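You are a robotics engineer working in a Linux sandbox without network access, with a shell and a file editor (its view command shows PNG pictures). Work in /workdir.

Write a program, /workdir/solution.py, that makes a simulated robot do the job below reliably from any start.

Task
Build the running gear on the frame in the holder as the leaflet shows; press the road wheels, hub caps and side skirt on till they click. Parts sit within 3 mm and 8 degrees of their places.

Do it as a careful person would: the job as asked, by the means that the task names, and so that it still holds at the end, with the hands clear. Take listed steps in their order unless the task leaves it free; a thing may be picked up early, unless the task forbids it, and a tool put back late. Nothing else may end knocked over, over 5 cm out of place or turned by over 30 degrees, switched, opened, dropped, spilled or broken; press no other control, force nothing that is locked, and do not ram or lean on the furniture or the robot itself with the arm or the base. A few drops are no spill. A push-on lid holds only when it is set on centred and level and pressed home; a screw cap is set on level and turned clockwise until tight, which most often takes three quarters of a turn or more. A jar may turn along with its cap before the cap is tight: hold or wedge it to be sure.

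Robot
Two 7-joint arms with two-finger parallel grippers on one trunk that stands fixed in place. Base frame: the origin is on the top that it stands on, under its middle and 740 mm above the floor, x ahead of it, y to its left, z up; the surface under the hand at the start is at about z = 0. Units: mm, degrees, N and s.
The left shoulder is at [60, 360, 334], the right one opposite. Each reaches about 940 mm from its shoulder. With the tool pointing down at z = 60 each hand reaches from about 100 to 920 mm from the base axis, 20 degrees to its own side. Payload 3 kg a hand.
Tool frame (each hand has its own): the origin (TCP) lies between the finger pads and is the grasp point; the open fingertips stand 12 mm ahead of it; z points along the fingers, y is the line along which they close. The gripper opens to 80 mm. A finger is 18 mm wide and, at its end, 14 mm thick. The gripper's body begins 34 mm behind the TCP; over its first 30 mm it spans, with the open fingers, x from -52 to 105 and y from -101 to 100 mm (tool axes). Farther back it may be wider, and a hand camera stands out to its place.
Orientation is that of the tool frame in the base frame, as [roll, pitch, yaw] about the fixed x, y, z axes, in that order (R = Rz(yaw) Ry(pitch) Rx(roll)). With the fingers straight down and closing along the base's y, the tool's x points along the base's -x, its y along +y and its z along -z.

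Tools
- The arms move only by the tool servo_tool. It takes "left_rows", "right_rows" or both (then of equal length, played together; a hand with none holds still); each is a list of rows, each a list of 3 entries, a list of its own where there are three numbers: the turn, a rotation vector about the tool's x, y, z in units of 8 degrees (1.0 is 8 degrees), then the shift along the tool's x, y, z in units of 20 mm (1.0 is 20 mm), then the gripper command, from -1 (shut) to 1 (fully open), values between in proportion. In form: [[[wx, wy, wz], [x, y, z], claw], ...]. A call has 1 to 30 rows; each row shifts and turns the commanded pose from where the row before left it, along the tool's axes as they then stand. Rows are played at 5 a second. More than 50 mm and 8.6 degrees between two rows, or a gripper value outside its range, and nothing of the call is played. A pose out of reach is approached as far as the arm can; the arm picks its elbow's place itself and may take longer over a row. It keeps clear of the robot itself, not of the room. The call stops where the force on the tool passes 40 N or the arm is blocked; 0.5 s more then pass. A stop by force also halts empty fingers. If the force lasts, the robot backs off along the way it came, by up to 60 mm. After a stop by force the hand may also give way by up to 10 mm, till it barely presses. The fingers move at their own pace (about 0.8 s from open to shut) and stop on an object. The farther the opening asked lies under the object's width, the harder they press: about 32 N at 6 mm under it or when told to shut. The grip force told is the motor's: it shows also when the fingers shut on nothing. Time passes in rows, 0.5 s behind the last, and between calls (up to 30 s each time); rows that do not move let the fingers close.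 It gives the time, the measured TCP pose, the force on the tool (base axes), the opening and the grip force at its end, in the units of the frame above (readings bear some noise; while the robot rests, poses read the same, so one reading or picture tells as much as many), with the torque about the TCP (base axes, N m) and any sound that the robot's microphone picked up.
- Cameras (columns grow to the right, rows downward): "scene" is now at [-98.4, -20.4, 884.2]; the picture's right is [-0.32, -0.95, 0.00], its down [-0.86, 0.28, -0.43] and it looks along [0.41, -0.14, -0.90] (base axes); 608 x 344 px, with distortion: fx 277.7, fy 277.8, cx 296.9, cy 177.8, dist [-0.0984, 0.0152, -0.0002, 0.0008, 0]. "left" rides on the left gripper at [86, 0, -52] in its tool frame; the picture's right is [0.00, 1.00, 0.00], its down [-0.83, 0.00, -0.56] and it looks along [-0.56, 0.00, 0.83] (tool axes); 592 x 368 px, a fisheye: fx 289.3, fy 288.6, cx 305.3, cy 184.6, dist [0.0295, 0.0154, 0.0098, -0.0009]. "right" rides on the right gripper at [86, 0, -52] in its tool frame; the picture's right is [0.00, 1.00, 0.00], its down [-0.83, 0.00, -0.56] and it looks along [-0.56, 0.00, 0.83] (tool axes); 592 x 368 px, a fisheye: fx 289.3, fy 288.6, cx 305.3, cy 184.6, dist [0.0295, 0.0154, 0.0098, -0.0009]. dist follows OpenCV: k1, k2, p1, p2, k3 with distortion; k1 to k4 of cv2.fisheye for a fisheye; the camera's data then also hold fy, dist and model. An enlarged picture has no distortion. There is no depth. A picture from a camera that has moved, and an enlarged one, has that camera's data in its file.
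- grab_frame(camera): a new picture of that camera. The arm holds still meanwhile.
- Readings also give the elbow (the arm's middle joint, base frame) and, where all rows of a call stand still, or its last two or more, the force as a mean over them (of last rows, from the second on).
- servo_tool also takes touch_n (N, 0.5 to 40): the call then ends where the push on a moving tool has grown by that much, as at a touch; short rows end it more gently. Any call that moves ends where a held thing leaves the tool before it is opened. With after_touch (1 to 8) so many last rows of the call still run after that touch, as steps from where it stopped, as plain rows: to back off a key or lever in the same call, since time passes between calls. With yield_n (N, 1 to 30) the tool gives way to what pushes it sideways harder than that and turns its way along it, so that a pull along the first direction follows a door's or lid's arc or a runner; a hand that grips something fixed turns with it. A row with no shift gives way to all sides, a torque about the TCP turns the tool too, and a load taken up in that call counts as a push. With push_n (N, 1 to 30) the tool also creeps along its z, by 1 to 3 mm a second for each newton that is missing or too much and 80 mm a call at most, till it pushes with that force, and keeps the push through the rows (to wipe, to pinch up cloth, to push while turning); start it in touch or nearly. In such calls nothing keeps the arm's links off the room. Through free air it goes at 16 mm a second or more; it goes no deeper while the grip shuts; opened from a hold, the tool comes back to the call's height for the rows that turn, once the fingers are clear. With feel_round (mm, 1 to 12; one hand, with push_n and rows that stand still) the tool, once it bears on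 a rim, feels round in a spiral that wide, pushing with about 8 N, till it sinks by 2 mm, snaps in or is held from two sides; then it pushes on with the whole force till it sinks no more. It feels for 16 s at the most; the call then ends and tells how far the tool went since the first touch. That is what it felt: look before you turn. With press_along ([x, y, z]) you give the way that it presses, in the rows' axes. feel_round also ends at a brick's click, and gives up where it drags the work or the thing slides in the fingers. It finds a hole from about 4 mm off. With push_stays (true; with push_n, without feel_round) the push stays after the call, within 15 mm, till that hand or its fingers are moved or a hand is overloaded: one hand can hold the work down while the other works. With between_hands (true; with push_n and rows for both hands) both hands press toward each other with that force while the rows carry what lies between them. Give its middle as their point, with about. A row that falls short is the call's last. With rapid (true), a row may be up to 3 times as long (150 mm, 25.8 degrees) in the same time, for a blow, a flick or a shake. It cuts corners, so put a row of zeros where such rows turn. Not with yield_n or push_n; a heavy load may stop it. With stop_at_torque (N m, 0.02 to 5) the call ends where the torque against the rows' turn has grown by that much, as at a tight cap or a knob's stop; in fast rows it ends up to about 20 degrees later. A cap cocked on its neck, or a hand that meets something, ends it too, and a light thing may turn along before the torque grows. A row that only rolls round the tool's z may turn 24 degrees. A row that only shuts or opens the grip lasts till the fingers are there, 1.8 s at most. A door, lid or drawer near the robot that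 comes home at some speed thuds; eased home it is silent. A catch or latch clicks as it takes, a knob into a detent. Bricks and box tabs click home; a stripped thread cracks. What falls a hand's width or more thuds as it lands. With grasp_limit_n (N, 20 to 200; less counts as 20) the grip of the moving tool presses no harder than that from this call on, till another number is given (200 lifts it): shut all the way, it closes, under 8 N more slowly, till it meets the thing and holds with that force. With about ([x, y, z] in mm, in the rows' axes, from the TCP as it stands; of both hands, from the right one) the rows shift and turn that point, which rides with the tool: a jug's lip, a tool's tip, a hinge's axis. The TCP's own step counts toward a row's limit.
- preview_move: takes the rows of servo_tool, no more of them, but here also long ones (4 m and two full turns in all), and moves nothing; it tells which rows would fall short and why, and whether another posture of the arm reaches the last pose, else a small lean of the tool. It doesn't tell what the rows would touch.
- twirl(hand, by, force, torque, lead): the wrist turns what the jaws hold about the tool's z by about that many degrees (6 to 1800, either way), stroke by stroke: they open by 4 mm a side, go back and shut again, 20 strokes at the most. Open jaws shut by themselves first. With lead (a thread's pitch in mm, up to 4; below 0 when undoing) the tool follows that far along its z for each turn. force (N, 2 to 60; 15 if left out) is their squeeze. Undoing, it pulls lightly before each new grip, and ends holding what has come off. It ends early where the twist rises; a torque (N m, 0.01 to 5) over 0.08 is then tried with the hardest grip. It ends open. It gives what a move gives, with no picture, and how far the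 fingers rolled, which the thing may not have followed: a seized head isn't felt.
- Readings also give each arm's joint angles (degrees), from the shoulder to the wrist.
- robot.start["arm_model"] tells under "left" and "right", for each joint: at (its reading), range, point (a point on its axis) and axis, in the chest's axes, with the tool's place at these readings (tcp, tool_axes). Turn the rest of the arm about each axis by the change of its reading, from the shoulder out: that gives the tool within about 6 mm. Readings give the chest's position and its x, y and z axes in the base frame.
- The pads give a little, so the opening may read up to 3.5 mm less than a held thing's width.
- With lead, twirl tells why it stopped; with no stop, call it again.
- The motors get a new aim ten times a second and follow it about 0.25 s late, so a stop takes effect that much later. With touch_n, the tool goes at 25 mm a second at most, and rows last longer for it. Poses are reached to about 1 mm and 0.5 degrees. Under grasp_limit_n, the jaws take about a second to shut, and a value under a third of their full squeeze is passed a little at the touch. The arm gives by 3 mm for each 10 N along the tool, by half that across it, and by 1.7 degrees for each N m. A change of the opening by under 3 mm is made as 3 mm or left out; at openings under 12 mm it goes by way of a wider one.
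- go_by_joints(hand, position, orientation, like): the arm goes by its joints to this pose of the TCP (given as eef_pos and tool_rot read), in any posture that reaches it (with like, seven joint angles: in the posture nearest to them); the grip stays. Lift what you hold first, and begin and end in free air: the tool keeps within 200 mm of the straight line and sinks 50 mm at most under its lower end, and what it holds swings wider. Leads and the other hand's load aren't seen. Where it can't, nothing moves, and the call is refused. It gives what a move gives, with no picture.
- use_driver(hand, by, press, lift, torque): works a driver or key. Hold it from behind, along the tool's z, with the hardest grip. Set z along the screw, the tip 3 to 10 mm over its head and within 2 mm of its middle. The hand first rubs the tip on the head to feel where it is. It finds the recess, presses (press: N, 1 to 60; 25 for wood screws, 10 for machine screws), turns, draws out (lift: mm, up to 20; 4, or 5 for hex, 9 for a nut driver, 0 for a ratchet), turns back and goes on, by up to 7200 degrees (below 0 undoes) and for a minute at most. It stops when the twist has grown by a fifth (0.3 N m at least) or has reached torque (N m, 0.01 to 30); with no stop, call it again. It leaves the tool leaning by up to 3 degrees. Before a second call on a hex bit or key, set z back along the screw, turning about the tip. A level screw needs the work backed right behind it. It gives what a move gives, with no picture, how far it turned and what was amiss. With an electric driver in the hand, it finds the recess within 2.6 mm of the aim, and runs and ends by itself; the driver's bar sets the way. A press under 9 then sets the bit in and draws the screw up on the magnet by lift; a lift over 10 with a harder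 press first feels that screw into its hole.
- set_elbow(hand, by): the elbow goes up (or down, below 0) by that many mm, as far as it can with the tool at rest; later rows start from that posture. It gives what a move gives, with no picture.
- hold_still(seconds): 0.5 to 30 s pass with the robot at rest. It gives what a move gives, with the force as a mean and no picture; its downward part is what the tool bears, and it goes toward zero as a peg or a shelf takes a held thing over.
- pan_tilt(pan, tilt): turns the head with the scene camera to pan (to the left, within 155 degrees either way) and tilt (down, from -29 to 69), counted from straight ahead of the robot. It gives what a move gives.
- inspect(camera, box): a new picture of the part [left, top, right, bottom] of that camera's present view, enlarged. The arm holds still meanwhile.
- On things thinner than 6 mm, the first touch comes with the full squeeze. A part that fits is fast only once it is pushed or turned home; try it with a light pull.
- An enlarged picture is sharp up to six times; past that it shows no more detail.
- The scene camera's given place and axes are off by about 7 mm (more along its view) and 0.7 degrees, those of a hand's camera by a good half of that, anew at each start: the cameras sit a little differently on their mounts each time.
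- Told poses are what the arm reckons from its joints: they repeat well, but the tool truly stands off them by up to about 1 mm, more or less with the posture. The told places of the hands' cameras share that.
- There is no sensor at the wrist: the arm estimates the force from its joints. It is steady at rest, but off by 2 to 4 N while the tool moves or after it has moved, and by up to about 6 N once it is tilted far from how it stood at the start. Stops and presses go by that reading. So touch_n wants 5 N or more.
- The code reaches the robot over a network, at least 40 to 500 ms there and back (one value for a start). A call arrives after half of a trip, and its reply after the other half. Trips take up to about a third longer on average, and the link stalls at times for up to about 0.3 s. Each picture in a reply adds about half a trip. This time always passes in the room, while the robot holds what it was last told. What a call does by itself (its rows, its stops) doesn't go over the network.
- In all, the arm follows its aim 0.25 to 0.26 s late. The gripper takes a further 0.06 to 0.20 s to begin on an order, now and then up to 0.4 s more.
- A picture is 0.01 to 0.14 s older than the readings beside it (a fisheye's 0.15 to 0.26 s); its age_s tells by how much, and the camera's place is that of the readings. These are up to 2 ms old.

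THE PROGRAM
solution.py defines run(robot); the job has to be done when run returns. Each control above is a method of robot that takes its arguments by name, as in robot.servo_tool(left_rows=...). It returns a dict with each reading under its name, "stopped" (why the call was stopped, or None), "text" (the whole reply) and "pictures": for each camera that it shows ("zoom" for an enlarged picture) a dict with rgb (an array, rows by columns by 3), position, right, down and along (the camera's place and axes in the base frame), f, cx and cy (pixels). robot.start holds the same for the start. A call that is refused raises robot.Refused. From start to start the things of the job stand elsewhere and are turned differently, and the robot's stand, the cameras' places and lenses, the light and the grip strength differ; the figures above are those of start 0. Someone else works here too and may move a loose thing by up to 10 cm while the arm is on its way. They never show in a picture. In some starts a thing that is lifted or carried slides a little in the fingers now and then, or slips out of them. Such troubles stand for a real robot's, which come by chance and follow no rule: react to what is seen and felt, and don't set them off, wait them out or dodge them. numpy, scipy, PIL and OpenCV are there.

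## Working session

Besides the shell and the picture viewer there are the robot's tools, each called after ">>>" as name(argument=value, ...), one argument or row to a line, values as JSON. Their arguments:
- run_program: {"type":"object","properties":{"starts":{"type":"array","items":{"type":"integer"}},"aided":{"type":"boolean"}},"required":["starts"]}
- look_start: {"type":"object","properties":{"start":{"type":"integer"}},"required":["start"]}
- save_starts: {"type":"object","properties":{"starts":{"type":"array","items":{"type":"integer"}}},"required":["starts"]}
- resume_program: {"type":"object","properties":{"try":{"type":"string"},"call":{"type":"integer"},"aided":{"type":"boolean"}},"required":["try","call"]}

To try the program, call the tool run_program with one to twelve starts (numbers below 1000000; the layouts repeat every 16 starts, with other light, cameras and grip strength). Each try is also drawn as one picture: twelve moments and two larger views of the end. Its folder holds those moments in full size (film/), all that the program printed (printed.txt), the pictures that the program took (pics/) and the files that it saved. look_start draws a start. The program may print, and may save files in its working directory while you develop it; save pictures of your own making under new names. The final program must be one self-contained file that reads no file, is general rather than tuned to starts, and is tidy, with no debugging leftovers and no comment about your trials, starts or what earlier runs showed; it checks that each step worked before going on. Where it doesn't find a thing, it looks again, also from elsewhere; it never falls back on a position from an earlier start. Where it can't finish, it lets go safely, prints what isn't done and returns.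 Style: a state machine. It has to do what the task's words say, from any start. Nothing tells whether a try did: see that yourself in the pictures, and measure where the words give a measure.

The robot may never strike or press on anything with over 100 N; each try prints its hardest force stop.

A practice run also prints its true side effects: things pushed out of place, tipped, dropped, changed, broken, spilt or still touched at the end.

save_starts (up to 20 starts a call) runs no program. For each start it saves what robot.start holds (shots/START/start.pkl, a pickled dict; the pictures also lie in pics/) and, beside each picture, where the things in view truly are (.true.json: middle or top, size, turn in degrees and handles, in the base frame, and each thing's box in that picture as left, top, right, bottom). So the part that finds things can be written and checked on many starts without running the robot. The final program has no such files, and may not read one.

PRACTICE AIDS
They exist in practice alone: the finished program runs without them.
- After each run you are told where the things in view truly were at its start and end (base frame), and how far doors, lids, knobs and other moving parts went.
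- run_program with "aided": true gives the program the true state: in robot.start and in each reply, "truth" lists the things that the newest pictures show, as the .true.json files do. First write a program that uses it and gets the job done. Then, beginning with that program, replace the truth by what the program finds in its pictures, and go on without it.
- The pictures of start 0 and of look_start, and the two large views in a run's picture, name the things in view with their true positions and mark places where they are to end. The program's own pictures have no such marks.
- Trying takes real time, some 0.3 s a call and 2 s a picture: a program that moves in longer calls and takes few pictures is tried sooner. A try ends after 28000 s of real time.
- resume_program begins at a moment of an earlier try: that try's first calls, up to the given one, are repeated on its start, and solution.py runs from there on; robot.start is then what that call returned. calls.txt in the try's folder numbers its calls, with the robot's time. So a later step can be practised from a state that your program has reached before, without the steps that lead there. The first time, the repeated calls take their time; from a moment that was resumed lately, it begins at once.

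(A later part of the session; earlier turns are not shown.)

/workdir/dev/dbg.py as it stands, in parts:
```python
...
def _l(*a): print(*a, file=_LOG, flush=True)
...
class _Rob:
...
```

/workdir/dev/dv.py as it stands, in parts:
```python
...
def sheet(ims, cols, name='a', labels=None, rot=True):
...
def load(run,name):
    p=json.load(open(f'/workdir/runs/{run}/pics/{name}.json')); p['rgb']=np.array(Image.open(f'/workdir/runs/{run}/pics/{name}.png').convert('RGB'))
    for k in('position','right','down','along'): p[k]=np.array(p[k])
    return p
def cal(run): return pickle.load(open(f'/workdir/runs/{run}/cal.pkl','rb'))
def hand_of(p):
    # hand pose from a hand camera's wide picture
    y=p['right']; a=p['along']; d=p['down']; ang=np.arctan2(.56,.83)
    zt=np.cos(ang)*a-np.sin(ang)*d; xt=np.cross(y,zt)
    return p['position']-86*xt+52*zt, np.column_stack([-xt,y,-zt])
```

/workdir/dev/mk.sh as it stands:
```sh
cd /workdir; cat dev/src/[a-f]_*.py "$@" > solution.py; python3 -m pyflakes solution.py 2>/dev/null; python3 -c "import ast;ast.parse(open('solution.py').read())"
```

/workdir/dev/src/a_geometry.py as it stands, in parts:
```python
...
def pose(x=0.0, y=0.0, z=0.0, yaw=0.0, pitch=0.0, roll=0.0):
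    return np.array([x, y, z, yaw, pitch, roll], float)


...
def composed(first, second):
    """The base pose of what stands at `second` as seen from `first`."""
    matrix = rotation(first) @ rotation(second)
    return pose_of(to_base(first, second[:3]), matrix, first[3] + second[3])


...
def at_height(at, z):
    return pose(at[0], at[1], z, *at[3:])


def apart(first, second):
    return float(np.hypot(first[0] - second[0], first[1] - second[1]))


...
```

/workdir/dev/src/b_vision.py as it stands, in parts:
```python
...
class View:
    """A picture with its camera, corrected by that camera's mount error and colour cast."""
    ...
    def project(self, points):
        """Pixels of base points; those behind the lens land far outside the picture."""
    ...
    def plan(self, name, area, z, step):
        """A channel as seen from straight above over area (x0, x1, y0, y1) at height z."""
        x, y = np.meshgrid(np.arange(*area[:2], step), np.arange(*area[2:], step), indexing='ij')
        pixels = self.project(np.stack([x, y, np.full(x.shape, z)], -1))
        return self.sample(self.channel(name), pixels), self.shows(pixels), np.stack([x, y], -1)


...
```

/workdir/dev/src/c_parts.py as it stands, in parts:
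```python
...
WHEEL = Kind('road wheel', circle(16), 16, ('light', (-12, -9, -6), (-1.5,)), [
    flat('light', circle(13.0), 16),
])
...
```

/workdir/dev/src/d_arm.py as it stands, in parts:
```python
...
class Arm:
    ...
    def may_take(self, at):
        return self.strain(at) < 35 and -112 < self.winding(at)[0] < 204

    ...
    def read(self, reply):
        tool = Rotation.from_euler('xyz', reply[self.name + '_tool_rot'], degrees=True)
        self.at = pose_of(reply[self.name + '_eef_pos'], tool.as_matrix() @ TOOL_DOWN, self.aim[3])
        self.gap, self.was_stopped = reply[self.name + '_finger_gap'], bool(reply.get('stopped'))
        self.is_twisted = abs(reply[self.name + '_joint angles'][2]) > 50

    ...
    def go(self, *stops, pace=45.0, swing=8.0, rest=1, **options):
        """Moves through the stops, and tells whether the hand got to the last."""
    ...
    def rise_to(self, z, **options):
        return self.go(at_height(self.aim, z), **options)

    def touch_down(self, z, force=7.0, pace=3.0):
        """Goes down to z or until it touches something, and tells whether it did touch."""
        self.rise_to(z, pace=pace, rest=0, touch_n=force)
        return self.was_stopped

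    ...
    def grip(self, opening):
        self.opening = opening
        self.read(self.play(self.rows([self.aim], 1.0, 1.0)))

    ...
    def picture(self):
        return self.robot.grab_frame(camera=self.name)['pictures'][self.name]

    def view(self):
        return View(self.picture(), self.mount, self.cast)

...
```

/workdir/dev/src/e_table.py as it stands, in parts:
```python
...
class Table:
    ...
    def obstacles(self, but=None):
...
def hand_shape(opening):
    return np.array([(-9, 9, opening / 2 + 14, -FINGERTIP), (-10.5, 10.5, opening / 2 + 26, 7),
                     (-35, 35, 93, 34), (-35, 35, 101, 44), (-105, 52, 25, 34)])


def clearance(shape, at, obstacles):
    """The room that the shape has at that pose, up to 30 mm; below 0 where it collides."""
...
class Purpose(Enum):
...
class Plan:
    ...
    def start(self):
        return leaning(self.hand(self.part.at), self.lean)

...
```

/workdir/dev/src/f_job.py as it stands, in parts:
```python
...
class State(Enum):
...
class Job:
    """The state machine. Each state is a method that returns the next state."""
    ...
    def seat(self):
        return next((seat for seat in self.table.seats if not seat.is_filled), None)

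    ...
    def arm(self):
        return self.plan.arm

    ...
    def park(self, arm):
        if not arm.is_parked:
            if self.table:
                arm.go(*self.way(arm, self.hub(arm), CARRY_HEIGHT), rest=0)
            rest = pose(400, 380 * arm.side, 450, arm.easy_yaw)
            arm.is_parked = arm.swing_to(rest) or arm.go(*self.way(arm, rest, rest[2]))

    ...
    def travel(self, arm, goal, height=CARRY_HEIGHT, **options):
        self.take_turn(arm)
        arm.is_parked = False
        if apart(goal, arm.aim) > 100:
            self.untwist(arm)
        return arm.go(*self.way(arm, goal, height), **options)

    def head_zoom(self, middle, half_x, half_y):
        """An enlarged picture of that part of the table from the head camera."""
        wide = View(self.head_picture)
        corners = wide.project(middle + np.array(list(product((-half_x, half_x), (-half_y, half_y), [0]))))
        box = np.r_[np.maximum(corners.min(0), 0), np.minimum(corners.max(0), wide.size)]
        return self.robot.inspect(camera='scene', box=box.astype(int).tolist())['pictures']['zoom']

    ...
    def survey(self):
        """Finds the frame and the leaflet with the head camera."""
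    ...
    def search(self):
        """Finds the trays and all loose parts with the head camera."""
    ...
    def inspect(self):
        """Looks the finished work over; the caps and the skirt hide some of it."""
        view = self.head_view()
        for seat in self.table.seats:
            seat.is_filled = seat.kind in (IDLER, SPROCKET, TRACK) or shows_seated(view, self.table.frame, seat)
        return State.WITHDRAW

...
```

```bash
cd /workdir; grep -h DROP runs/024_*/log.txt | cut -c1-220; head -5 runs/025_start59/calls.txt | cut -c1-250
```

```text
DROP big road wheel hand [ -2. 144.] at [  7. 263.  14.] z [6.0, 22.0] {'yaw': -86.0, 'tilt': 0}
DROP big road wheel hand [-11.  60.] at [ 30. 146.  22.] z [14.0, 30.0] {'yaw': -86.0, 'tilt': 0}
DROP big road wheel hand [-11. 100.] at [-21.  69.  28.] z [9.0, 48.0] {'yaw': 54.0, 'tilt': 145}
DROP big road wheel hand [   5. -108.] at [  25. -201.   12.] z [1.0, 22.0] {'yaw': 102.0, 'tilt': 171}
DROP big road wheel hand [  74. -205.] at [ 112. -262.   14.] z [6.0, 22.0] {'yaw': -84.0, 'tilt': 0}
DROP big road wheel hand [ -11. -100.] at [ -40. -262.   14.] z [6.0, 22.0] {'yaw': -84.0, 'tilt': 0}
DROP toothed sprocket hand [  43. -246.] at [  87. -342.   14.] z [6.0, 22.0] {'yaw': -86.0, 'tilt': 0}
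DROP smooth idler hand [  0. 139.] at [ 97. 300.  14.] z [6.0, 22.0] {'yaw': -157.0, 'tilt': 180}
DROP hub cap hand [   3. -194.] at [   4. -293.   11.] z [6.0, 17.0] {'yaw': -84.0, 'tilt': 0}
DROP hub cap hand [ -2. -95.] at [-16.  34.  19.] z [14.0, 25.0] {'yaw': 124.0, 'tilt': 180}
DROP moulded track hand [-77.  11.] at [-94.  53.  17.] z [-1.0, 35.0] {'yaw': 118.0, 'tilt': 5}
DROP side skirt hand [-15.  27.] at [82. 23.  6.] z [2.0, 11.0] {'yaw': 93.0, 'tilt': 0}
DROP big road wheel hand [ -3. 220.] at [  1. 301.  14.] z [6.0, 22.0] {'yaw': -70.0, 'tilt': 0}
DROP big road wheel hand [-11.  60.] at [-20.  32.  28.] z [11.0, 45.0] {'yaw': 136.0, 'tilt': 148}
DROP big road wheel hand [-3. 58.] at [ 18. -56.  22.] z [14.0, 30.0] {'yaw': -86.0, 'tilt': 0}
DROP big road wheel hand [  89. -209.] at [ 120. -233.   10.] z [2.0, 18.0] {'yaw': -97.0, 'tilt': 0}
DROP big road wheel hand [-81.  92.] at [-97. 136.  18.] z [-3.0, 38.0] {'yaw': 48.0, 'tilt': 90}
DROP big road wheel hand [-54. 148.] at [-76. 268.  14.] z [6.0, 22.0] {'yaw': -72.0, 'tilt': 0}
DROP toothed sprocket hand [   0. -139.] at [   7. -155.   28.] z [9.0, 46.0] {'yaw': -159.0, 'tilt': 90}
DROP smooth idler hand [  2. 139.] at [ -8. 178.  18.] z [4.0, 32.0] {'yaw': -73.0, 'tilt': 21}
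DROP hub cap hand [ 5. 53.] at [ -9. -87.  21.] z [11.0, 31.0] {'yaw': -151.0, 'tilt': 90}
DROP hub cap hand [-13. -97.] at [-59.  69.   9.] z [-2.0, 19.0] {'yaw': -137.0, 'tilt': 90}
DROP moulded track hand [-113.   35.] at [-151.  -16.   16.] z [-1.0, 33.0] {'yaw': -139.0, 'tilt': 3}
DROP side skirt hand [20. 15.] at [22.  1. 42.] z [16.0, 68.0] {'yaw': -86.0, 'tilt': 51}
DROP big road wheel hand [-11.  20.] at [-11.  -9.  29.] z [9.0, 49.0] {'yaw': 126.0, 'tilt': 139}
DROP big road wheel hand [ -1. 137.] at [  9. 233.  10.] z [2.0, 18.0] {'yaw': -92.0, 'tilt': 0}
DROP big road wheel hand [ 64. 251.] at [101. 326.  14.] z [6.0, 22.0] {'yaw': -92.0, 'tilt': 0}
DROP big road wheel hand [-47. 243.] at [-59. 333.  14.] z [6.0, 22.0] {'yaw': -92.0, 'tilt': 0}
DROP big road wheel hand [  1. 108.] at [ 11. 230.  10.] z [2.0, 18.0] {'yaw': -92.0, 'tilt': 0}
DROP big road wheel hand [34. 70.] at [115. 183.  10.] z [2.0, 18.0] {'yaw': -98.0, 'tilt': 180}
DROP toothed sprocket hand [  -7. -256.] at [ -15. -366.   30.] z [22.0, 38.0] {'yaw': -118.0, 'tilt': 0}
DROP smooth idler hand [  1. 139.] at [ 75. 249.  16.] z [-4.0, 35.0] {'yaw': 54.0, 'tilt': 90}
DROP hub cap hand [ -5. 227.] at [ -9. 317.  11.] z [6.0, 17.0] {'yaw': -92.0, 'tilt': 0}
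DROP hub cap hand [ -55. -293.] at [ -84. -373.   11.] z [6.0, 17.0] {'yaw': -120.0, 'tilt': 0}
DROP moulded track hand [-126.   56.] at [-146.  -19.   11.] z [2.0, 20.0] {'yaw': -76.0, 'tilt': 0}
DROP side skirt hand [ 19. -15.] at [88.  8.  6.] z [2.0, 11.0] {'yaw': -86.0, 'tilt': 0}
DROP big road wheel hand [-13. 103.] at [-16. 218.  10.] z [2.0, 18.0] {'yaw': -84.0, 'tilt': 0}
DROP big road wheel hand [-11.  60.] at [-11.  52.  30.] z [11.0, 49.0] {'yaw': -76.0, 'tilt': 43}
DROP big road wheel hand [-1. 16.] at [-143.  -53.   17.] z [-3.0, 37.0] {'yaw': -178.0, 'tilt': 90}
DROP big road wheel hand [  68. -217.] at [ 114. -334.   14.] z [6.0, 22.0] {'yaw': -103.0, 'tilt': 0}
DROP big road wheel hand [-11. -60.] at [ -34. -228.   10.] z [2.0, 18.0] {'yaw': -101.0, 'tilt': 0}
DROP big road wheel hand [-20. -59.] at [-114.   37.   10.] z [2.0, 18.0] {'yaw': -82.0, 'tilt': 180}
DROP toothed sprocket hand [  12. -183.] at [  40. -304.   14.] z [6.0, 22.0] {'yaw': -100.0, 'tilt': 0}
DROP smooth idler hand [  1. 139.] at [-119.  238.   15.] z [-5.0, 35.0] {'yaw': -29.0, 'tilt': 90}
DROP hub cap hand [  2. 139.] at [ 3.  2. 19.] z [14.0, 25.0] {'yaw': 129.0, 'tilt': 180}
DROP hub cap hand [-38. 163.] at [-41. 273.  13.] z [5.0, 21.0] {'yaw': 176.0, 'tilt': 90}
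DROP moulded track hand [-126.  -56.] at [-145.   21.   18.] z [0.0, 36.0] {'yaw': -89.0, 'tilt': 20}
DROP side skirt hand [ 43. -37.] at [ 90. -65.   6.] z [2.0, 11.0] {'yaw': -90.0, 'tilt': 0}
1 0.8 s servo_tool
2 3.2 s go_by_joints
3 4.4 s servo_tool
4 8.2 s go_by_joints
5 9.4 s pan_tilt
```

```bash
cd /workdir; for r in runs/024_*; do echo $r; ls $r/pics | grep png | tr '\n' ' ' | cut -c1-1500; echo; grep -E "DROP|recover" $r/log.txt | cut -c1-130; done | head -120
```

```text
runs/024_start33
000_left.png 000_right.png 000_scene.png 007_scene.png 008_zoom.png 011_left.png 016_left.png 018_left.png 024_right.png 030_right.png 032_right.png 036_zoom.png 037_zoom.png 038_zoom.png 042_left.png 055_left.png 058_left.png 070_left.png 074_left.png 086_left.png 092_right.png 104_right.png 108_right.png 121_right.png 124_right.png 144_right.png 147_right.png 158_right.png 164_left.png 175_left.png 181_right.png 192_right.png 195_right.png 206_right.png 213_left.png 225_left.png 229_left.png 241_left.png 253_left.png 

DROP big road wheel hand [ -2. 144.] at [  7. 263.  14.] z [6.0, 22.0] {'yaw': -86.0, 'tilt': 0}
DROP big road wheel hand [-11.  60.] at [ 30. 146.  22.] z [14.0, 30.0] {'yaw': -86.0, 'tilt': 0}
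DROP big road wheel hand [-11. 100.] at [-21.  69.  28.] z [9.0, 48.0] {'yaw': 54.0, 'tilt': 145}
DROP big road wheel hand [   5. -108.] at [  25. -201.   12.] z [1.0, 22.0] {'yaw': 102.0, 'tilt': 171}
DROP big road wheel hand [  74. -205.] at [ 112. -262.   14.] z [6.0, 22.0] {'yaw': -84.0, 'tilt': 0}
DROP big road wheel hand [ -11. -100.] at [ -40. -262.   14.] z [6.0, 22.0] {'yaw': -84.0, 'tilt': 0}
DROP toothed sprocket hand [  43. -246.] at [  87. -342.   14.] z [6.0, 22.0] {'yaw': -86.0, 'tilt': 0}
DROP smooth idler hand [  0. 139.] at [ 97. 300.  14.] z [6.0, 22.0] {'yaw': -157.0, 'tilt': 180}
DROP hub cap hand [   3. -194.] at [   4. -293.   11.] z [6.0, 17.0] {'yaw': -84.0, 'tilt': 0}
DROP hub cap hand [ -2. -95.] at [-16.  34.  19.] z [14.0, 25.0] {'yaw': 124.0, 'tilt': 180}
DROP moulded track hand [-77.  11.] at [-94.  53.  17.] z [-1.0, 35.0] {'yaw': 118.0, 'tilt': 5}
DROP side skirt hand [-15.  27.] at [82. 23.  6.] z [2.0, 11.0] {'yaw': 93.0, 'tilt': 0}
runs/024_start36
000_left.png 000_right.png 000_scene.png 007_scene.png 008_zoom.png 011_left.png 016_left.png 018_left.png 024_right.png 029_right.png 031_right.png 035_zoom.png 036_zoom.png 037_zoom.png 041_left.png 054_left.png 060_right.png 075_right.png 079_right.png 092_right.png 095_right.png 108_right.png 112_right.png 124_right.png 127_right.png 139_right.png 142_right.png 154_right.png 157_right.png 169_right.png 173_right.png 185_right.png 188_right.png 201_right.png 207_left.png 220_left.png 223_left.png 234_left.png 245_left.png 

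DROP big road wheel hand [ -3. 220.] at [  1. 301.  14.] z [6.0, 22.0] {'yaw': -70.0, 'tilt': 0}
DROP big road wheel hand [-11.  60.] at [-20.  32.  28.] z [11.0, 45.0] {'yaw': 136.0, 'tilt': 148}
DROP big road wheel hand [-3. 58.] at [ 18. -56.  22.] z [14.0, 30.0] {'yaw': -86.0, 'tilt': 0}
DROP big road wheel hand [  89. -209.] at [ 120. -233.   10.] z [2.0, 18.0] {'yaw': -97.0, 'tilt': 0}
DROP big road wheel hand [-81.  92.] at [-97. 136.  18.] z [-3.0, 38.0] {'yaw': 48.0, 'tilt': 90}
DROP big road wheel hand [-54. 148.] at [-76. 268.  14.] z [6.0, 22.0] {'yaw': -72.0, 'tilt': 0}
DROP toothed sprocket hand [   0. -139.] at [   7. -155.   28.] z [9.0, 46.0] {'yaw': -159.0, 'tilt': 90}
DROP smooth idler hand [  2. 139.] at [ -8. 178.  18.] z [4.0, 32.0] {'yaw': -73.0, 'tilt': 21}
DROP hub cap hand [ 5. 53.] at [ -9. -87.  21.] z [11.0, 31.0] {'yaw': -151.0, 'tilt': 90}
DROP hub cap hand [-13. -97.] at [-59.  69.   9.] z [-2.0, 19.0] {'yaw': -137.0, 'tilt': 90}
DROP moulded track hand [-113.   35.] at [-151.  -16.   16.] z [-1.0, 33.0] {'yaw': -139.0, 'tilt': 3}
DROP side skirt hand [20. 15.] at [22.  1. 42.] z [16.0, 68.0] {'yaw': -86.0, 'tilt': 51}
runs/024_start37
000_left.png 000_right.png 000_scene.png 007_scene.png 008_zoom.png 010_left.png 013_left.png 018_left.png 023_right.png 029_right.png 031_right.png 035_zoom.png 036_zoom.png 037_zoom.png 041_right.png 056_right.png 062_left.png 080_left.png 084_left.png 095_left.png 101_right.png 105_right.png 117_right.png 123_left.png 134_left.png 137_left.png 149_left.png 154_right.png 166_right.png 171_left.png 182_left.png 185_left.png 198_left.png 201_left.png 214_left.png 217_left.png 228_left.png 231_left.png 237_right.png 240_right.png 251_right.png 262_right.png 

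DROP big road wheel hand [-11.  20.] at [-11.  -9.  29.] z [9.0, 49.0] {'yaw': 126.0, 'tilt': 139}
DROP big road wheel hand [ -1. 137.] at [  9. 233.  10.] z [2.0, 18.0] {'yaw': -92.0, 'tilt': 0}
DROP big road wheel hand [ 64. 251.] at [101. 326.  14.] z [6.0, 22.0] {'yaw': -92.0, 'tilt': 0}
DROP big road wheel hand [-47. 243.] at [-59. 333.  14.] z [6.0, 22.0] {'yaw': -92.0, 'tilt': 0}
DROP big road wheel hand [  1. 108.] at [ 11. 230.  10.] z [2.0, 18.0] {'yaw': -92.0, 'tilt': 0}
DROP big road wheel hand [34. 70.] at [115. 183.  10.] z [2.0, 18.0] {'yaw': -98.0, 'tilt': 180}
DROP toothed sprocket hand [  -7. -256.] at [ -15. -366.   30.] z [22.0, 38.0] {'yaw': -118.0, 'tilt': 0}
DROP smooth idler hand [  1. 139.] at [ 75. 249.  16.] z [-4.0, 35.0] {'yaw': 54.0, 'tilt': 90}
DROP hub cap hand [ -5. 227.] at [ -9. 317.  11.] z [6.0, 17.0] {'yaw': -92.0, 'tilt': 0}
DROP hub cap hand [ -55. -293.] at [ -84. -373.   11.] z [6.0, 17.0] {'yaw': -120.0, 'tilt': 0}
DROP moulded track hand [-126.   56.] at [-146.  -19.   11.] z [2.0, 20.0] {'yaw': -76.0, 'tilt': 0}
DROP side skirt hand [ 19. -15.] at [88.  8.  6.] z [2.0, 11.0] {'yaw': -86.0, 'tilt': 0}
runs/024_start43
000_left.png 000_right.png 000_scene.png 007_scene.png 008_zoom.png 010_left.png 013_left.png 018_left.png 024_right.png 029_right.png 031_right.png 035_zoom.png 036_zoom.png 037_zoom.png 041_left.png 053_left.png 057_left.png 069_left.png 076_right.png 088_right.png 092_right.png 103_right.png 107_right.png 122_right.png 125_right.png 138_right.png 141_right.png 153_right.png 158_left.png 171_left.png 176_right.png 190_right.png 193_right.png 204_right.png 207_right.png 218_right.png 221_right.png 232_right.png 243_right.png 

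DROP big road wheel hand [-13. 103.] at [-16. 218.  10.] z [2.0, 18.0] {'yaw': -84.0, 'tilt': 0}
DROP big road wheel hand [-11.  60.] at [-11.  52.  30.] z [11.0, 49.0] {'yaw': -76.0, 'tilt': 43}
DROP big road wheel hand [-1. 16.] at [-143.  -53.   17.] z [-3.0, 37.0] {'yaw': -178.0, 'tilt': 90}
DROP big road wheel hand [  68. -217.] at [ 114. -334.   14.] z [6.0, 22.0] {'yaw': -103.0, 'tilt': 0}
DROP big road wheel hand [-11. -60.] at [ -34. -228.   10.] z [2.0, 18.0] {'yaw': -101.0, 'tilt': 0}
DROP big road wheel hand [-20. -59.] at [-114.   37.   10.] z [2.0, 18.0] {'yaw': -82.0, 'tilt': 180}
DROP toothed sprocket hand [  12. -183.] at [  40. -304.   14.] z [6.0, 22.0] {'yaw': -100.0, 'tilt': 0}
DROP smooth idler hand [  1. 139.] at [-119.  238.   15.] z [-5.0, 35.0] {'yaw': -29.0, 'tilt': 90}
DROP hub cap hand [  2. 139.] at [ 3.  2. 19.] z [14.0, 25.0] {'yaw': 129.0, 'tilt': 180}
DROP hub cap hand [-38. 163.] at [-41. 273.  13.] z [5.0, 21.0] {'yaw': 176.0, 'tilt': 90}
DROP moulded track hand [-126.  -56.] at [-145.   21.   18.] z [0.0, 36.0] {'yaw': -89.0, 'tilt': 20}
DROP side skirt hand [ 43. -37.] at [ 90. -65.   6.] z [2.0, 11.0] {'yaw': -90.0, 'tilt': 0}
```

```bash
cd /workdir; cat > dev/drops.py <<'E'
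exec(open('/workdir/dev/dv.py').read())
import re
def drops(pattern='024_*'):
    out=[]
    for d in sorted(glob.glob('/workdir/runs/'+pattern)):
        run=os.path.basename(d); C=cal(run); fr=C['scene'][0]
        pics=[os.path.basename(f)[:-5] for f in sorted(glob.glob(d+'/pics/*.json')) if re.search(r'\d+_(left|right)\.json',f) and 'true' not in f]
        P=[(n,load(run,n)) for n in pics]; last=0
        for line in open(d+'/log.txt'):
            m=re.match(r"DROP (.*) hand \[(.*?)\] at \[(.*?)\] z \[(.*?)\] (.*)",line)
            if not m: continue
            hand=np.array(m[2].split(),float)+fr[:2]; at=np.array(m[3].split(),float)+fr[:3]; info=eval(m[5])
            for k,(n,p) in enumerate(P):
                h=hand_of(p)[0]
                if k>=last and np.hypot(*(h[:2]-hand))<4 and abs(h[2]-150)<5:
                    cam=n.split('_')[1]; out.append((run,n,m[1],at,info,View(p,C[cam][1],C[cam][2]),fr)); last=k+1; break
    return out
def crop(view,pt,half=30,scale=4):
    q=view.project(np.array(pt,float))
    im=cv2.getRectSubPix(view.picture['rgb'],(2*half,2*half),(float(q[0]),float(q[1])))
    return cv2.resize(im,None,fx=scale,fy=scale,interpolation=cv2.INTER_CUBIC)
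if __name__=='__main__':
    D=[d for d in drops() if d[4]['tilt']>2 and 'track' not in d[2]]
    sheet([crop(d[5],d[3]) for d in D],5,labels=[f"{d[2][-7:]} {d[4]['tilt']} {d[0][-2:]}" for d in D])
E
python3 dev/drops.py
```

```text
(no output)
```

View /workdir/pics/a.png

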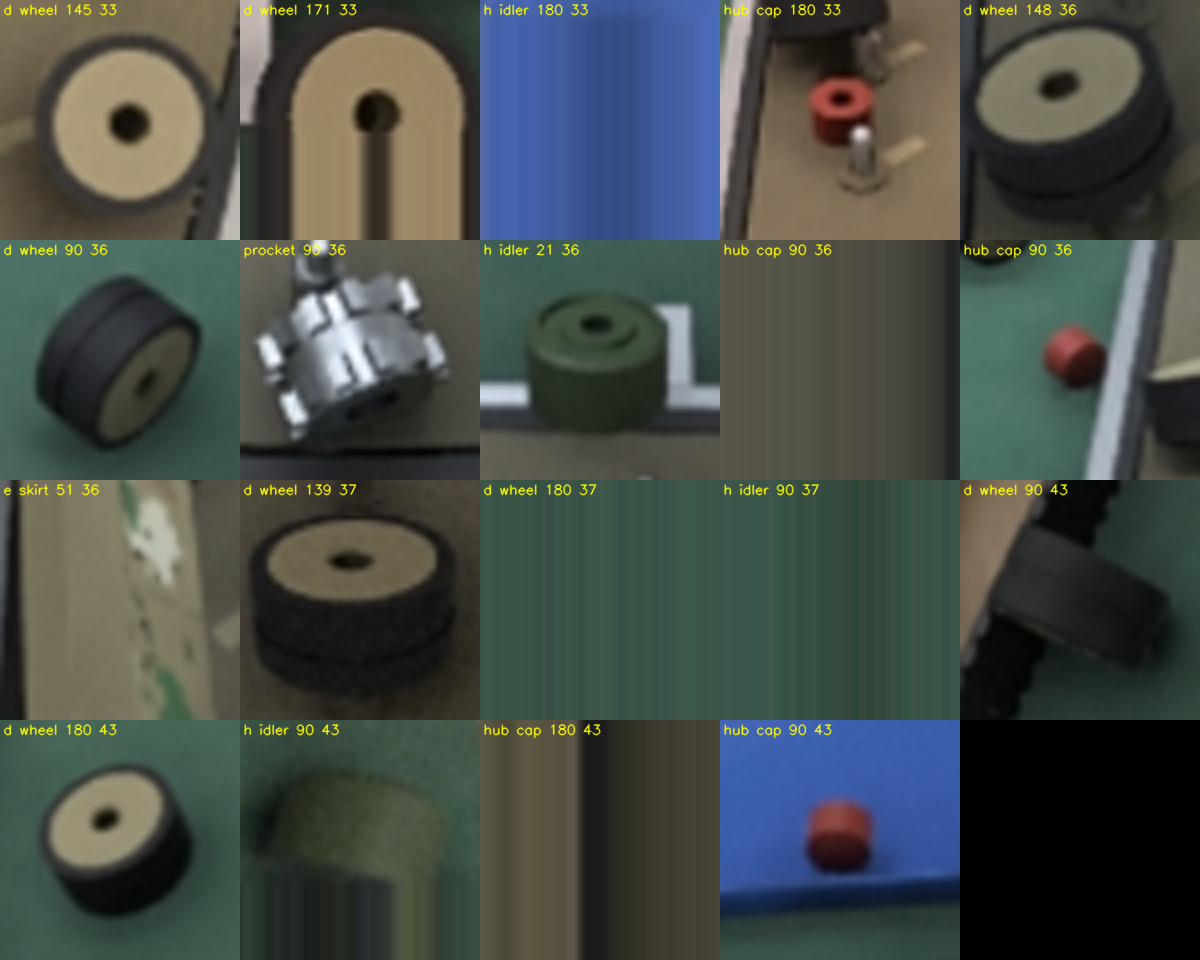

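```bash
cd /workdir; cat > dev/t30.py <<'E'
exec(open('/workdir/dev/dv.py').read())
run='025_start59'
L=[os.path.basename(f)[:-4] for f in sorted(glob.glob(f'/workdir/runs/{run}/pics/*_zoom.png'))]
print(L)
ims=[cv2.resize(load(run,n)['rgb'],(400,290)) for n in (L[4],L[5],L[10],L[11],L[12],L[13])]
sheet(ims,3)
E
python3 dev/t30.py
```

```text
['008_zoom', '035_zoom', '036_zoom', '037_zoom', '051_zoom', '075_zoom', '106_zoom', '134_zoom', '163_zoom', '191_zoom', '229_zoom', '258_zoom', '284_zoom', '309_zoom', '347_zoom', '393_zoom', '394_zoom']
```

View /workdir/pics/a.png

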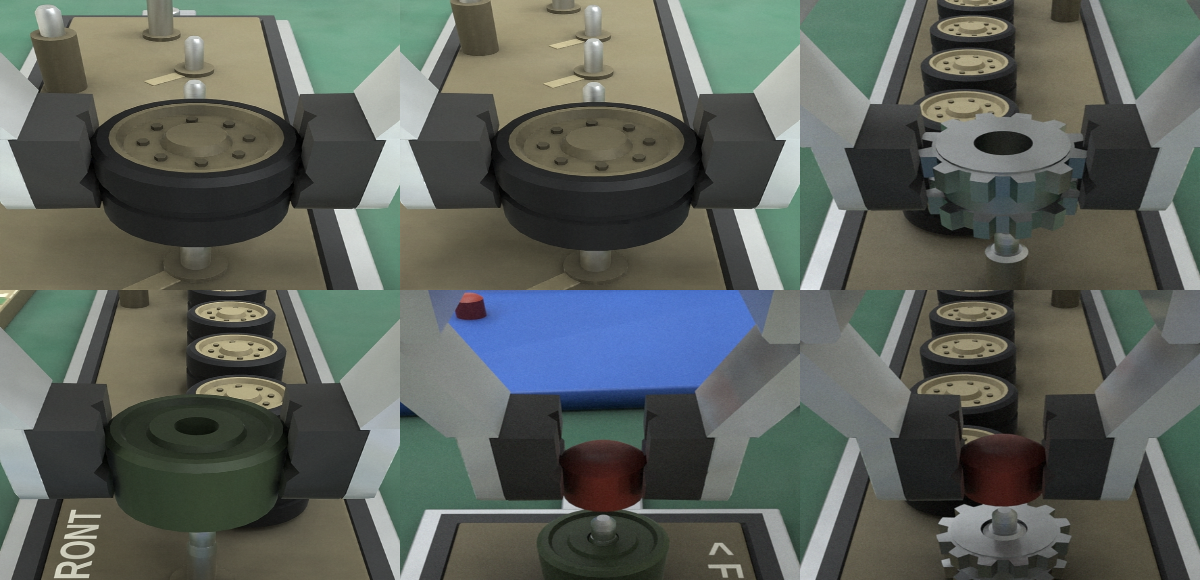

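```bash
cd /workdir; cat > dev/e30.py <<'E'

def run(robot):
    job = Job(_Rob(robot)); job.survey(); arm = job.arms[0]
    arm.opening = 30
    for yaw in (-90,):
        job.travel(arm, pose(545, 330, 120, yaw), 200)
        for p in (0, 30, 40, 45, 50, 55, 60, 70, 0, -20, -25, -30, -35, -45):
            ok = arm.go(pose(545, 330, 110, yaw, p))
            arm.go(pose(545, 330, 85 if abs(p) > 56 or p < -40 else 55, yaw, p))
            t = arm.touch_down(0, pace=2)
            if abs(p) in (50, 30): robot.grab_frame(camera='scene')
            r = robot.hold_still(seconds=0.5)
            print(p, ok, t, arm.at, r['left_force'], r['left_moment'], r['left_joint angles'])
            arm.rise_to(110)
E
sh dev/mk.sh dev/dbg.py dev/e30.py
```

```text
(no output)
```

>>> run_program(
  starts=[48],
)

```text
start 48: the program ran to its end; ended at 168 s after 83 calls; force stops 0; side effects: none; picture: runs/026_start48/film.png
truly, at the start (base frame, mm): smooth idler middle [336.0, 248.0, 14.0], turned -92.0 degrees; toothed sprocket middle [428.0, -461.0, 14.0], turned -76.0 degrees; moulded track middle [244.0, -63.0, 11.0], turned 88.0 degrees; big road wheel middle [213.0, 180.0, 14.0], turned -92.0 degrees; big road wheel middle [293.0, 177.0, 14.0], turned -92.0 degrees; big road wheel middle [373.0, 175.0, 14.0], turned -92.0 degrees; big road wheel middle [294.0, -419.0, 14.0], turned -76.0 degrees; big road wheel middle [372.0, -400.0, 14.0], turned -76.0 degrees; big road wheel middle [450.0, -381.0, 14.0], turned -76.0 degrees; hub cap middle [350.0, -480.0, 11.0], turned -76.0 degrees; side skirt middle [487.0, -78.0, 6.0], turned -83.0 degrees; leaflet middle [643.0, -85.0, 133.0], turned -89.0 degrees; track side frame middle [380.0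, -110.0, 25.0], turned -90.0 degrees; blue kitting tray middle [294.0, 213.0, 7.0], turned -92.0 degrees; blue kitting tray middle [381.0, -435.0, 7.0], turned -76.0 degrees
truly, at the end (base frame, mm): smooth idler middle [336.0, 248.0, 14.0], turned -92.0 degrees; toothed sprocket middle [428.0, -461.0, 14.0], turned -76.0 degrees; moulded track middle [244.0, -63.0, 11.0], turned 88.0 degrees; big road wheel middle [213.0, 180.0, 14.0], turned -92.0 degrees; big road wheel middle [293.0, 177.0, 14.0], turned -92.0 degrees; big road wheel middle [373.0, 175.0, 14.0], turned -92.0 degrees; big road wheel middle [294.0, -419.0, 14.0], turned -76.0 degrees; big road wheel middle [372.0, -400.0, 14.0], turned -76.0 degrees; big road wheel middle [450.0, -381.0, 14.0], turned -76.0 degrees; hub cap middle [256.0, 251.0, 11.0], turned -92.0 degrees; hub cap middle [350.0, -480.0, 11.0], turned -76.0 degrees; side skirt middle [487.0, -78.0, 6.0], turned -83.0 degrees; blue kitting tray middle [294.0, 213.0, 7.0], turned -92.0 degrees; leaflet middle [643.0, -85.0, 133.0], turned -89.0 degrees
0 True True [545.2 330.6  13.8 -89.8   0.    0. ] [0.8, 0.3, -0.6] [-0.13, 0.04, -0.04] [1.3, 28.5, 1.7, 137.2, -3.2, 14.2, -83.9]
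30 True True [545.2 329.6  14.9 -90.2  29.9  -0.1] [-1.2, -0.1, 0.4] [-0.02, -0.18, 0.07] [18.7, 31.0, -9.3, 129.8, -46.8, 34.7, -37.2]
40 True True [545.8 329.1  15.2 -90.1  39.8   0. ] [-1.5, -0.2, 0.0] [0.0, -0.02, 0.04] [21.8, 33.4, -8.7, 126.6, -51.9, 44.8, -30.4]
45 True True [545.9 329.4  14.9 -90.1  44.8  -0.2] [-1.9, -0.5, 1.1] [0.15, 0.08, -0.01] [23.1, 35.0, -8.1, 124.7, -53.4, 50.1, -28.1]
50 True True [545.4 329.2  14.7 -89.8  50.1   0.2] [-2.3, 0.6, -0.1] [0.1, -0.04, -0.02] [24.6, 37.0, -7.7, 122.6, -55.0, 55.4, -25.6]
55 True True [545.1 329.4  17.7 -90.   54.7   0. ] [-2.3, 0.6, 2.5] [-0.25, 0.0, -0.13] [25.8, 38.4, -7.3, 120.9, -55.7, 60.4, -24.5]
60 True True [545.2 329.6  24.2 -89.7  60.    0.2] [-1.9, 0.4, 1.8] [-0.01, -0.09, -0.04] [27.4, 39.8, -7.1, 119.2, -56.4, 66.1, -23.3]
70 True True [545.6 330.   34.5 -89.9  69.8   0. ] [-2.1, -0.1, 1.9] [-0.13, 0.16, -0.24] [30.4, 43.2, -7.4, 115.6, -57.4, 75.9, -22.2]
0 True True [545.3 330.3  13.5 -89.8   0.1  -0.1] [0.2, 0.7, 0.4] [0.04, 0.09, 0.03] [-1.4, 28.6, 3.7, 137.0, -7.6, 14.6, -80.7]
-20 True True [545.2 331.1  14.4 -90.1 -20.2   0. ] [1.2, 0.1, -1.1] [-0.08, 0.05, -0.17] [-20.8, 30.8, 20.8, 135.1, 30.6, 19.3, -122.0]
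-25 True True [545.2 330.6  14.9 -90.2 -25.2   0.2] [1.1, 0.1, 1.0] [-0.24, 0.05, -0.11] [-24.6, 31.8, 23.4, 134.0, 36.6, 22.3, -129.1]
-30 True True [544.9 330.5  15.1 -90.  -30.    0. ] [0.7, 0.4, 0.2] [-0.25, -0.19, -0.09] [-27.6, 32.8, 24.9, 132.7, 40.8, 26.0, -134.3]
-35 True True [545.2 330.8  15.1 -90.  -35.    0. ] [1.2, -0.4, 0.3] [-0.23, -0.11, -0.18] [-30.4, 34.1, 25.9, 131.3, 44.2, 30.1, -138.9]
-45 True True [545.2 330.6  32.4 -89.8 -44.8  -0.3] [1.4, -0.4, 1.3] [-0.08, -0.09, -0.11] [-35.0, 34.2, 26.9, 129.6, 48.7, 40.3, -144.4]
```

```bash
cd /workdir; cat > dev/e31.py <<'E'

# ---- development: tumble parts and photograph them
import random as _rd
_carry = Job.carry
_DATA = []; _SEEN = []
def _things(r):
    T = r['truth']; return T.get('things', T) if isinstance(T, dict) else T
def _tumble(self):
    if not _DATA and not _SEEN: _rd.seed(int(abs(self.robot.start['left_eef_pos'][0]) * 10) + 5); _SEEN.append((0, 0))
    arm, kind = self.arm, self.seat.kind
    if not kind.is_round: return State.WITHDRAW
    if self.plan.purpose is not Purpose.SEAT or _rd.random() < (0.45 if kind is WHEEL else 0): return _carry(self)
    goal = self.plan.hand(self.plan.goal); u = _rd.choice([1, 1, _rd.random(), _rd.random()])
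    at = pose(*(arm.aim[:2] * (1 - u) + goal[:2] * u + [_rd.uniform(-12, 12), _rd.uniform(-12, 12)]), 75, goal[3])
    self.travel(arm, at, rest=0)
    arm.go(at + pose(z=8, pitch=_rd.choice([0, 25, 50, 65, 65]) * (u < 1 or 0.5), yaw=_rd.uniform(-30, 30)))
    arm.grip(70); self.held = None
    arm.go(at_height(at, 200), rest=3)
    name = {'road wheel': 'big road wheel', 'idler': 'smooth idler', 'sprocket': 'toothed sprocket'}.get(kind.name, kind.name)
    def mine(r):
        T = [t for t in _things(r) if t['name'] == name and not any(apart(t['centre'], q) < 3 for q in _SEEN)
             and not any(p.kind is kind and apart(t['centre'], p.at) < 8 for p in self.table.loose)
             and not (t['tilt'] < 2 and any(s.kind is kind and apart(t['centre'], composed(self.table.frame, s.place)) < 3 for s in self.table.seats))]
        return min(T, key=lambda t: apart(t['centre'], at), default=None)
    r = self.robot.grab_frame(camera=arm.name); wide = r['pictures'][arm.name]; t = mine(r)
    for a in self.arms: self.park(a)
    heads = [self.head_zoom(np.array([360, self.table.frame[1] + y, 0]), 280, 250) for y in (350, 0, -350)]
    t = mine(self.robot.grab_frame(camera='scene')) or t
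    if t:
        _SEEN.append(t['centre']); views = []; guess = np.array(t['centre'][:2]) + np.random.normal(0, 4, 2)
        arm.opening = 80
        for turn in (-60, 0, 60):
            look = pose(*guess, 100, arm.easy_yaw + turn)
            if arm.may_take(look) and clearance(hand_shape(80), look, self.table.obstacles()) > 8:
                self.travel(arm, look, 100, rest=2)
                r = self.robot.inspect(camera=arm.name, box=[205, 110, 405, 260]); views.append(r['pictures']['zoom'])
        t = mine(r) or t
        _l(f"DROP {name} at {np.round(np.array(t['centre']) - self.table.frame[:3])} tilt {t['tilt']} views {len(views)}")
        _DATA.append(dict(kind=kind.name, truth=t, guess=guess, views=views, wide=wide, heads=heads, arm=arm.name, mount=arm.mount, cast=arm.cast,
                          head=(self.head_mount, self.head_cast), frame=self.table.frame, trays=self.table.trays, leaflet=self.table.leaflet,
                          loose=[(p.kind.name, p.at) for p in self.table.loose], others=list(_SEEN[1:-1]), filled=[s.name for s in self.table.seats if s.is_filled and not hasattr(s, 'lost')]))
        _pk.dump(_DATA, open('drops.pkl', 'wb'))
    else: _l(f"DROP {name} unseen")
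    self.seat.lost = True; self.seat.is_filled = True; self.visits.clear(); self.fresh = []
    return State.CHOOSE
Job.carry = _tumble
E
sh dev/mk.sh dev/dbg.py dev/e31.py
```

```text
(no output)
```

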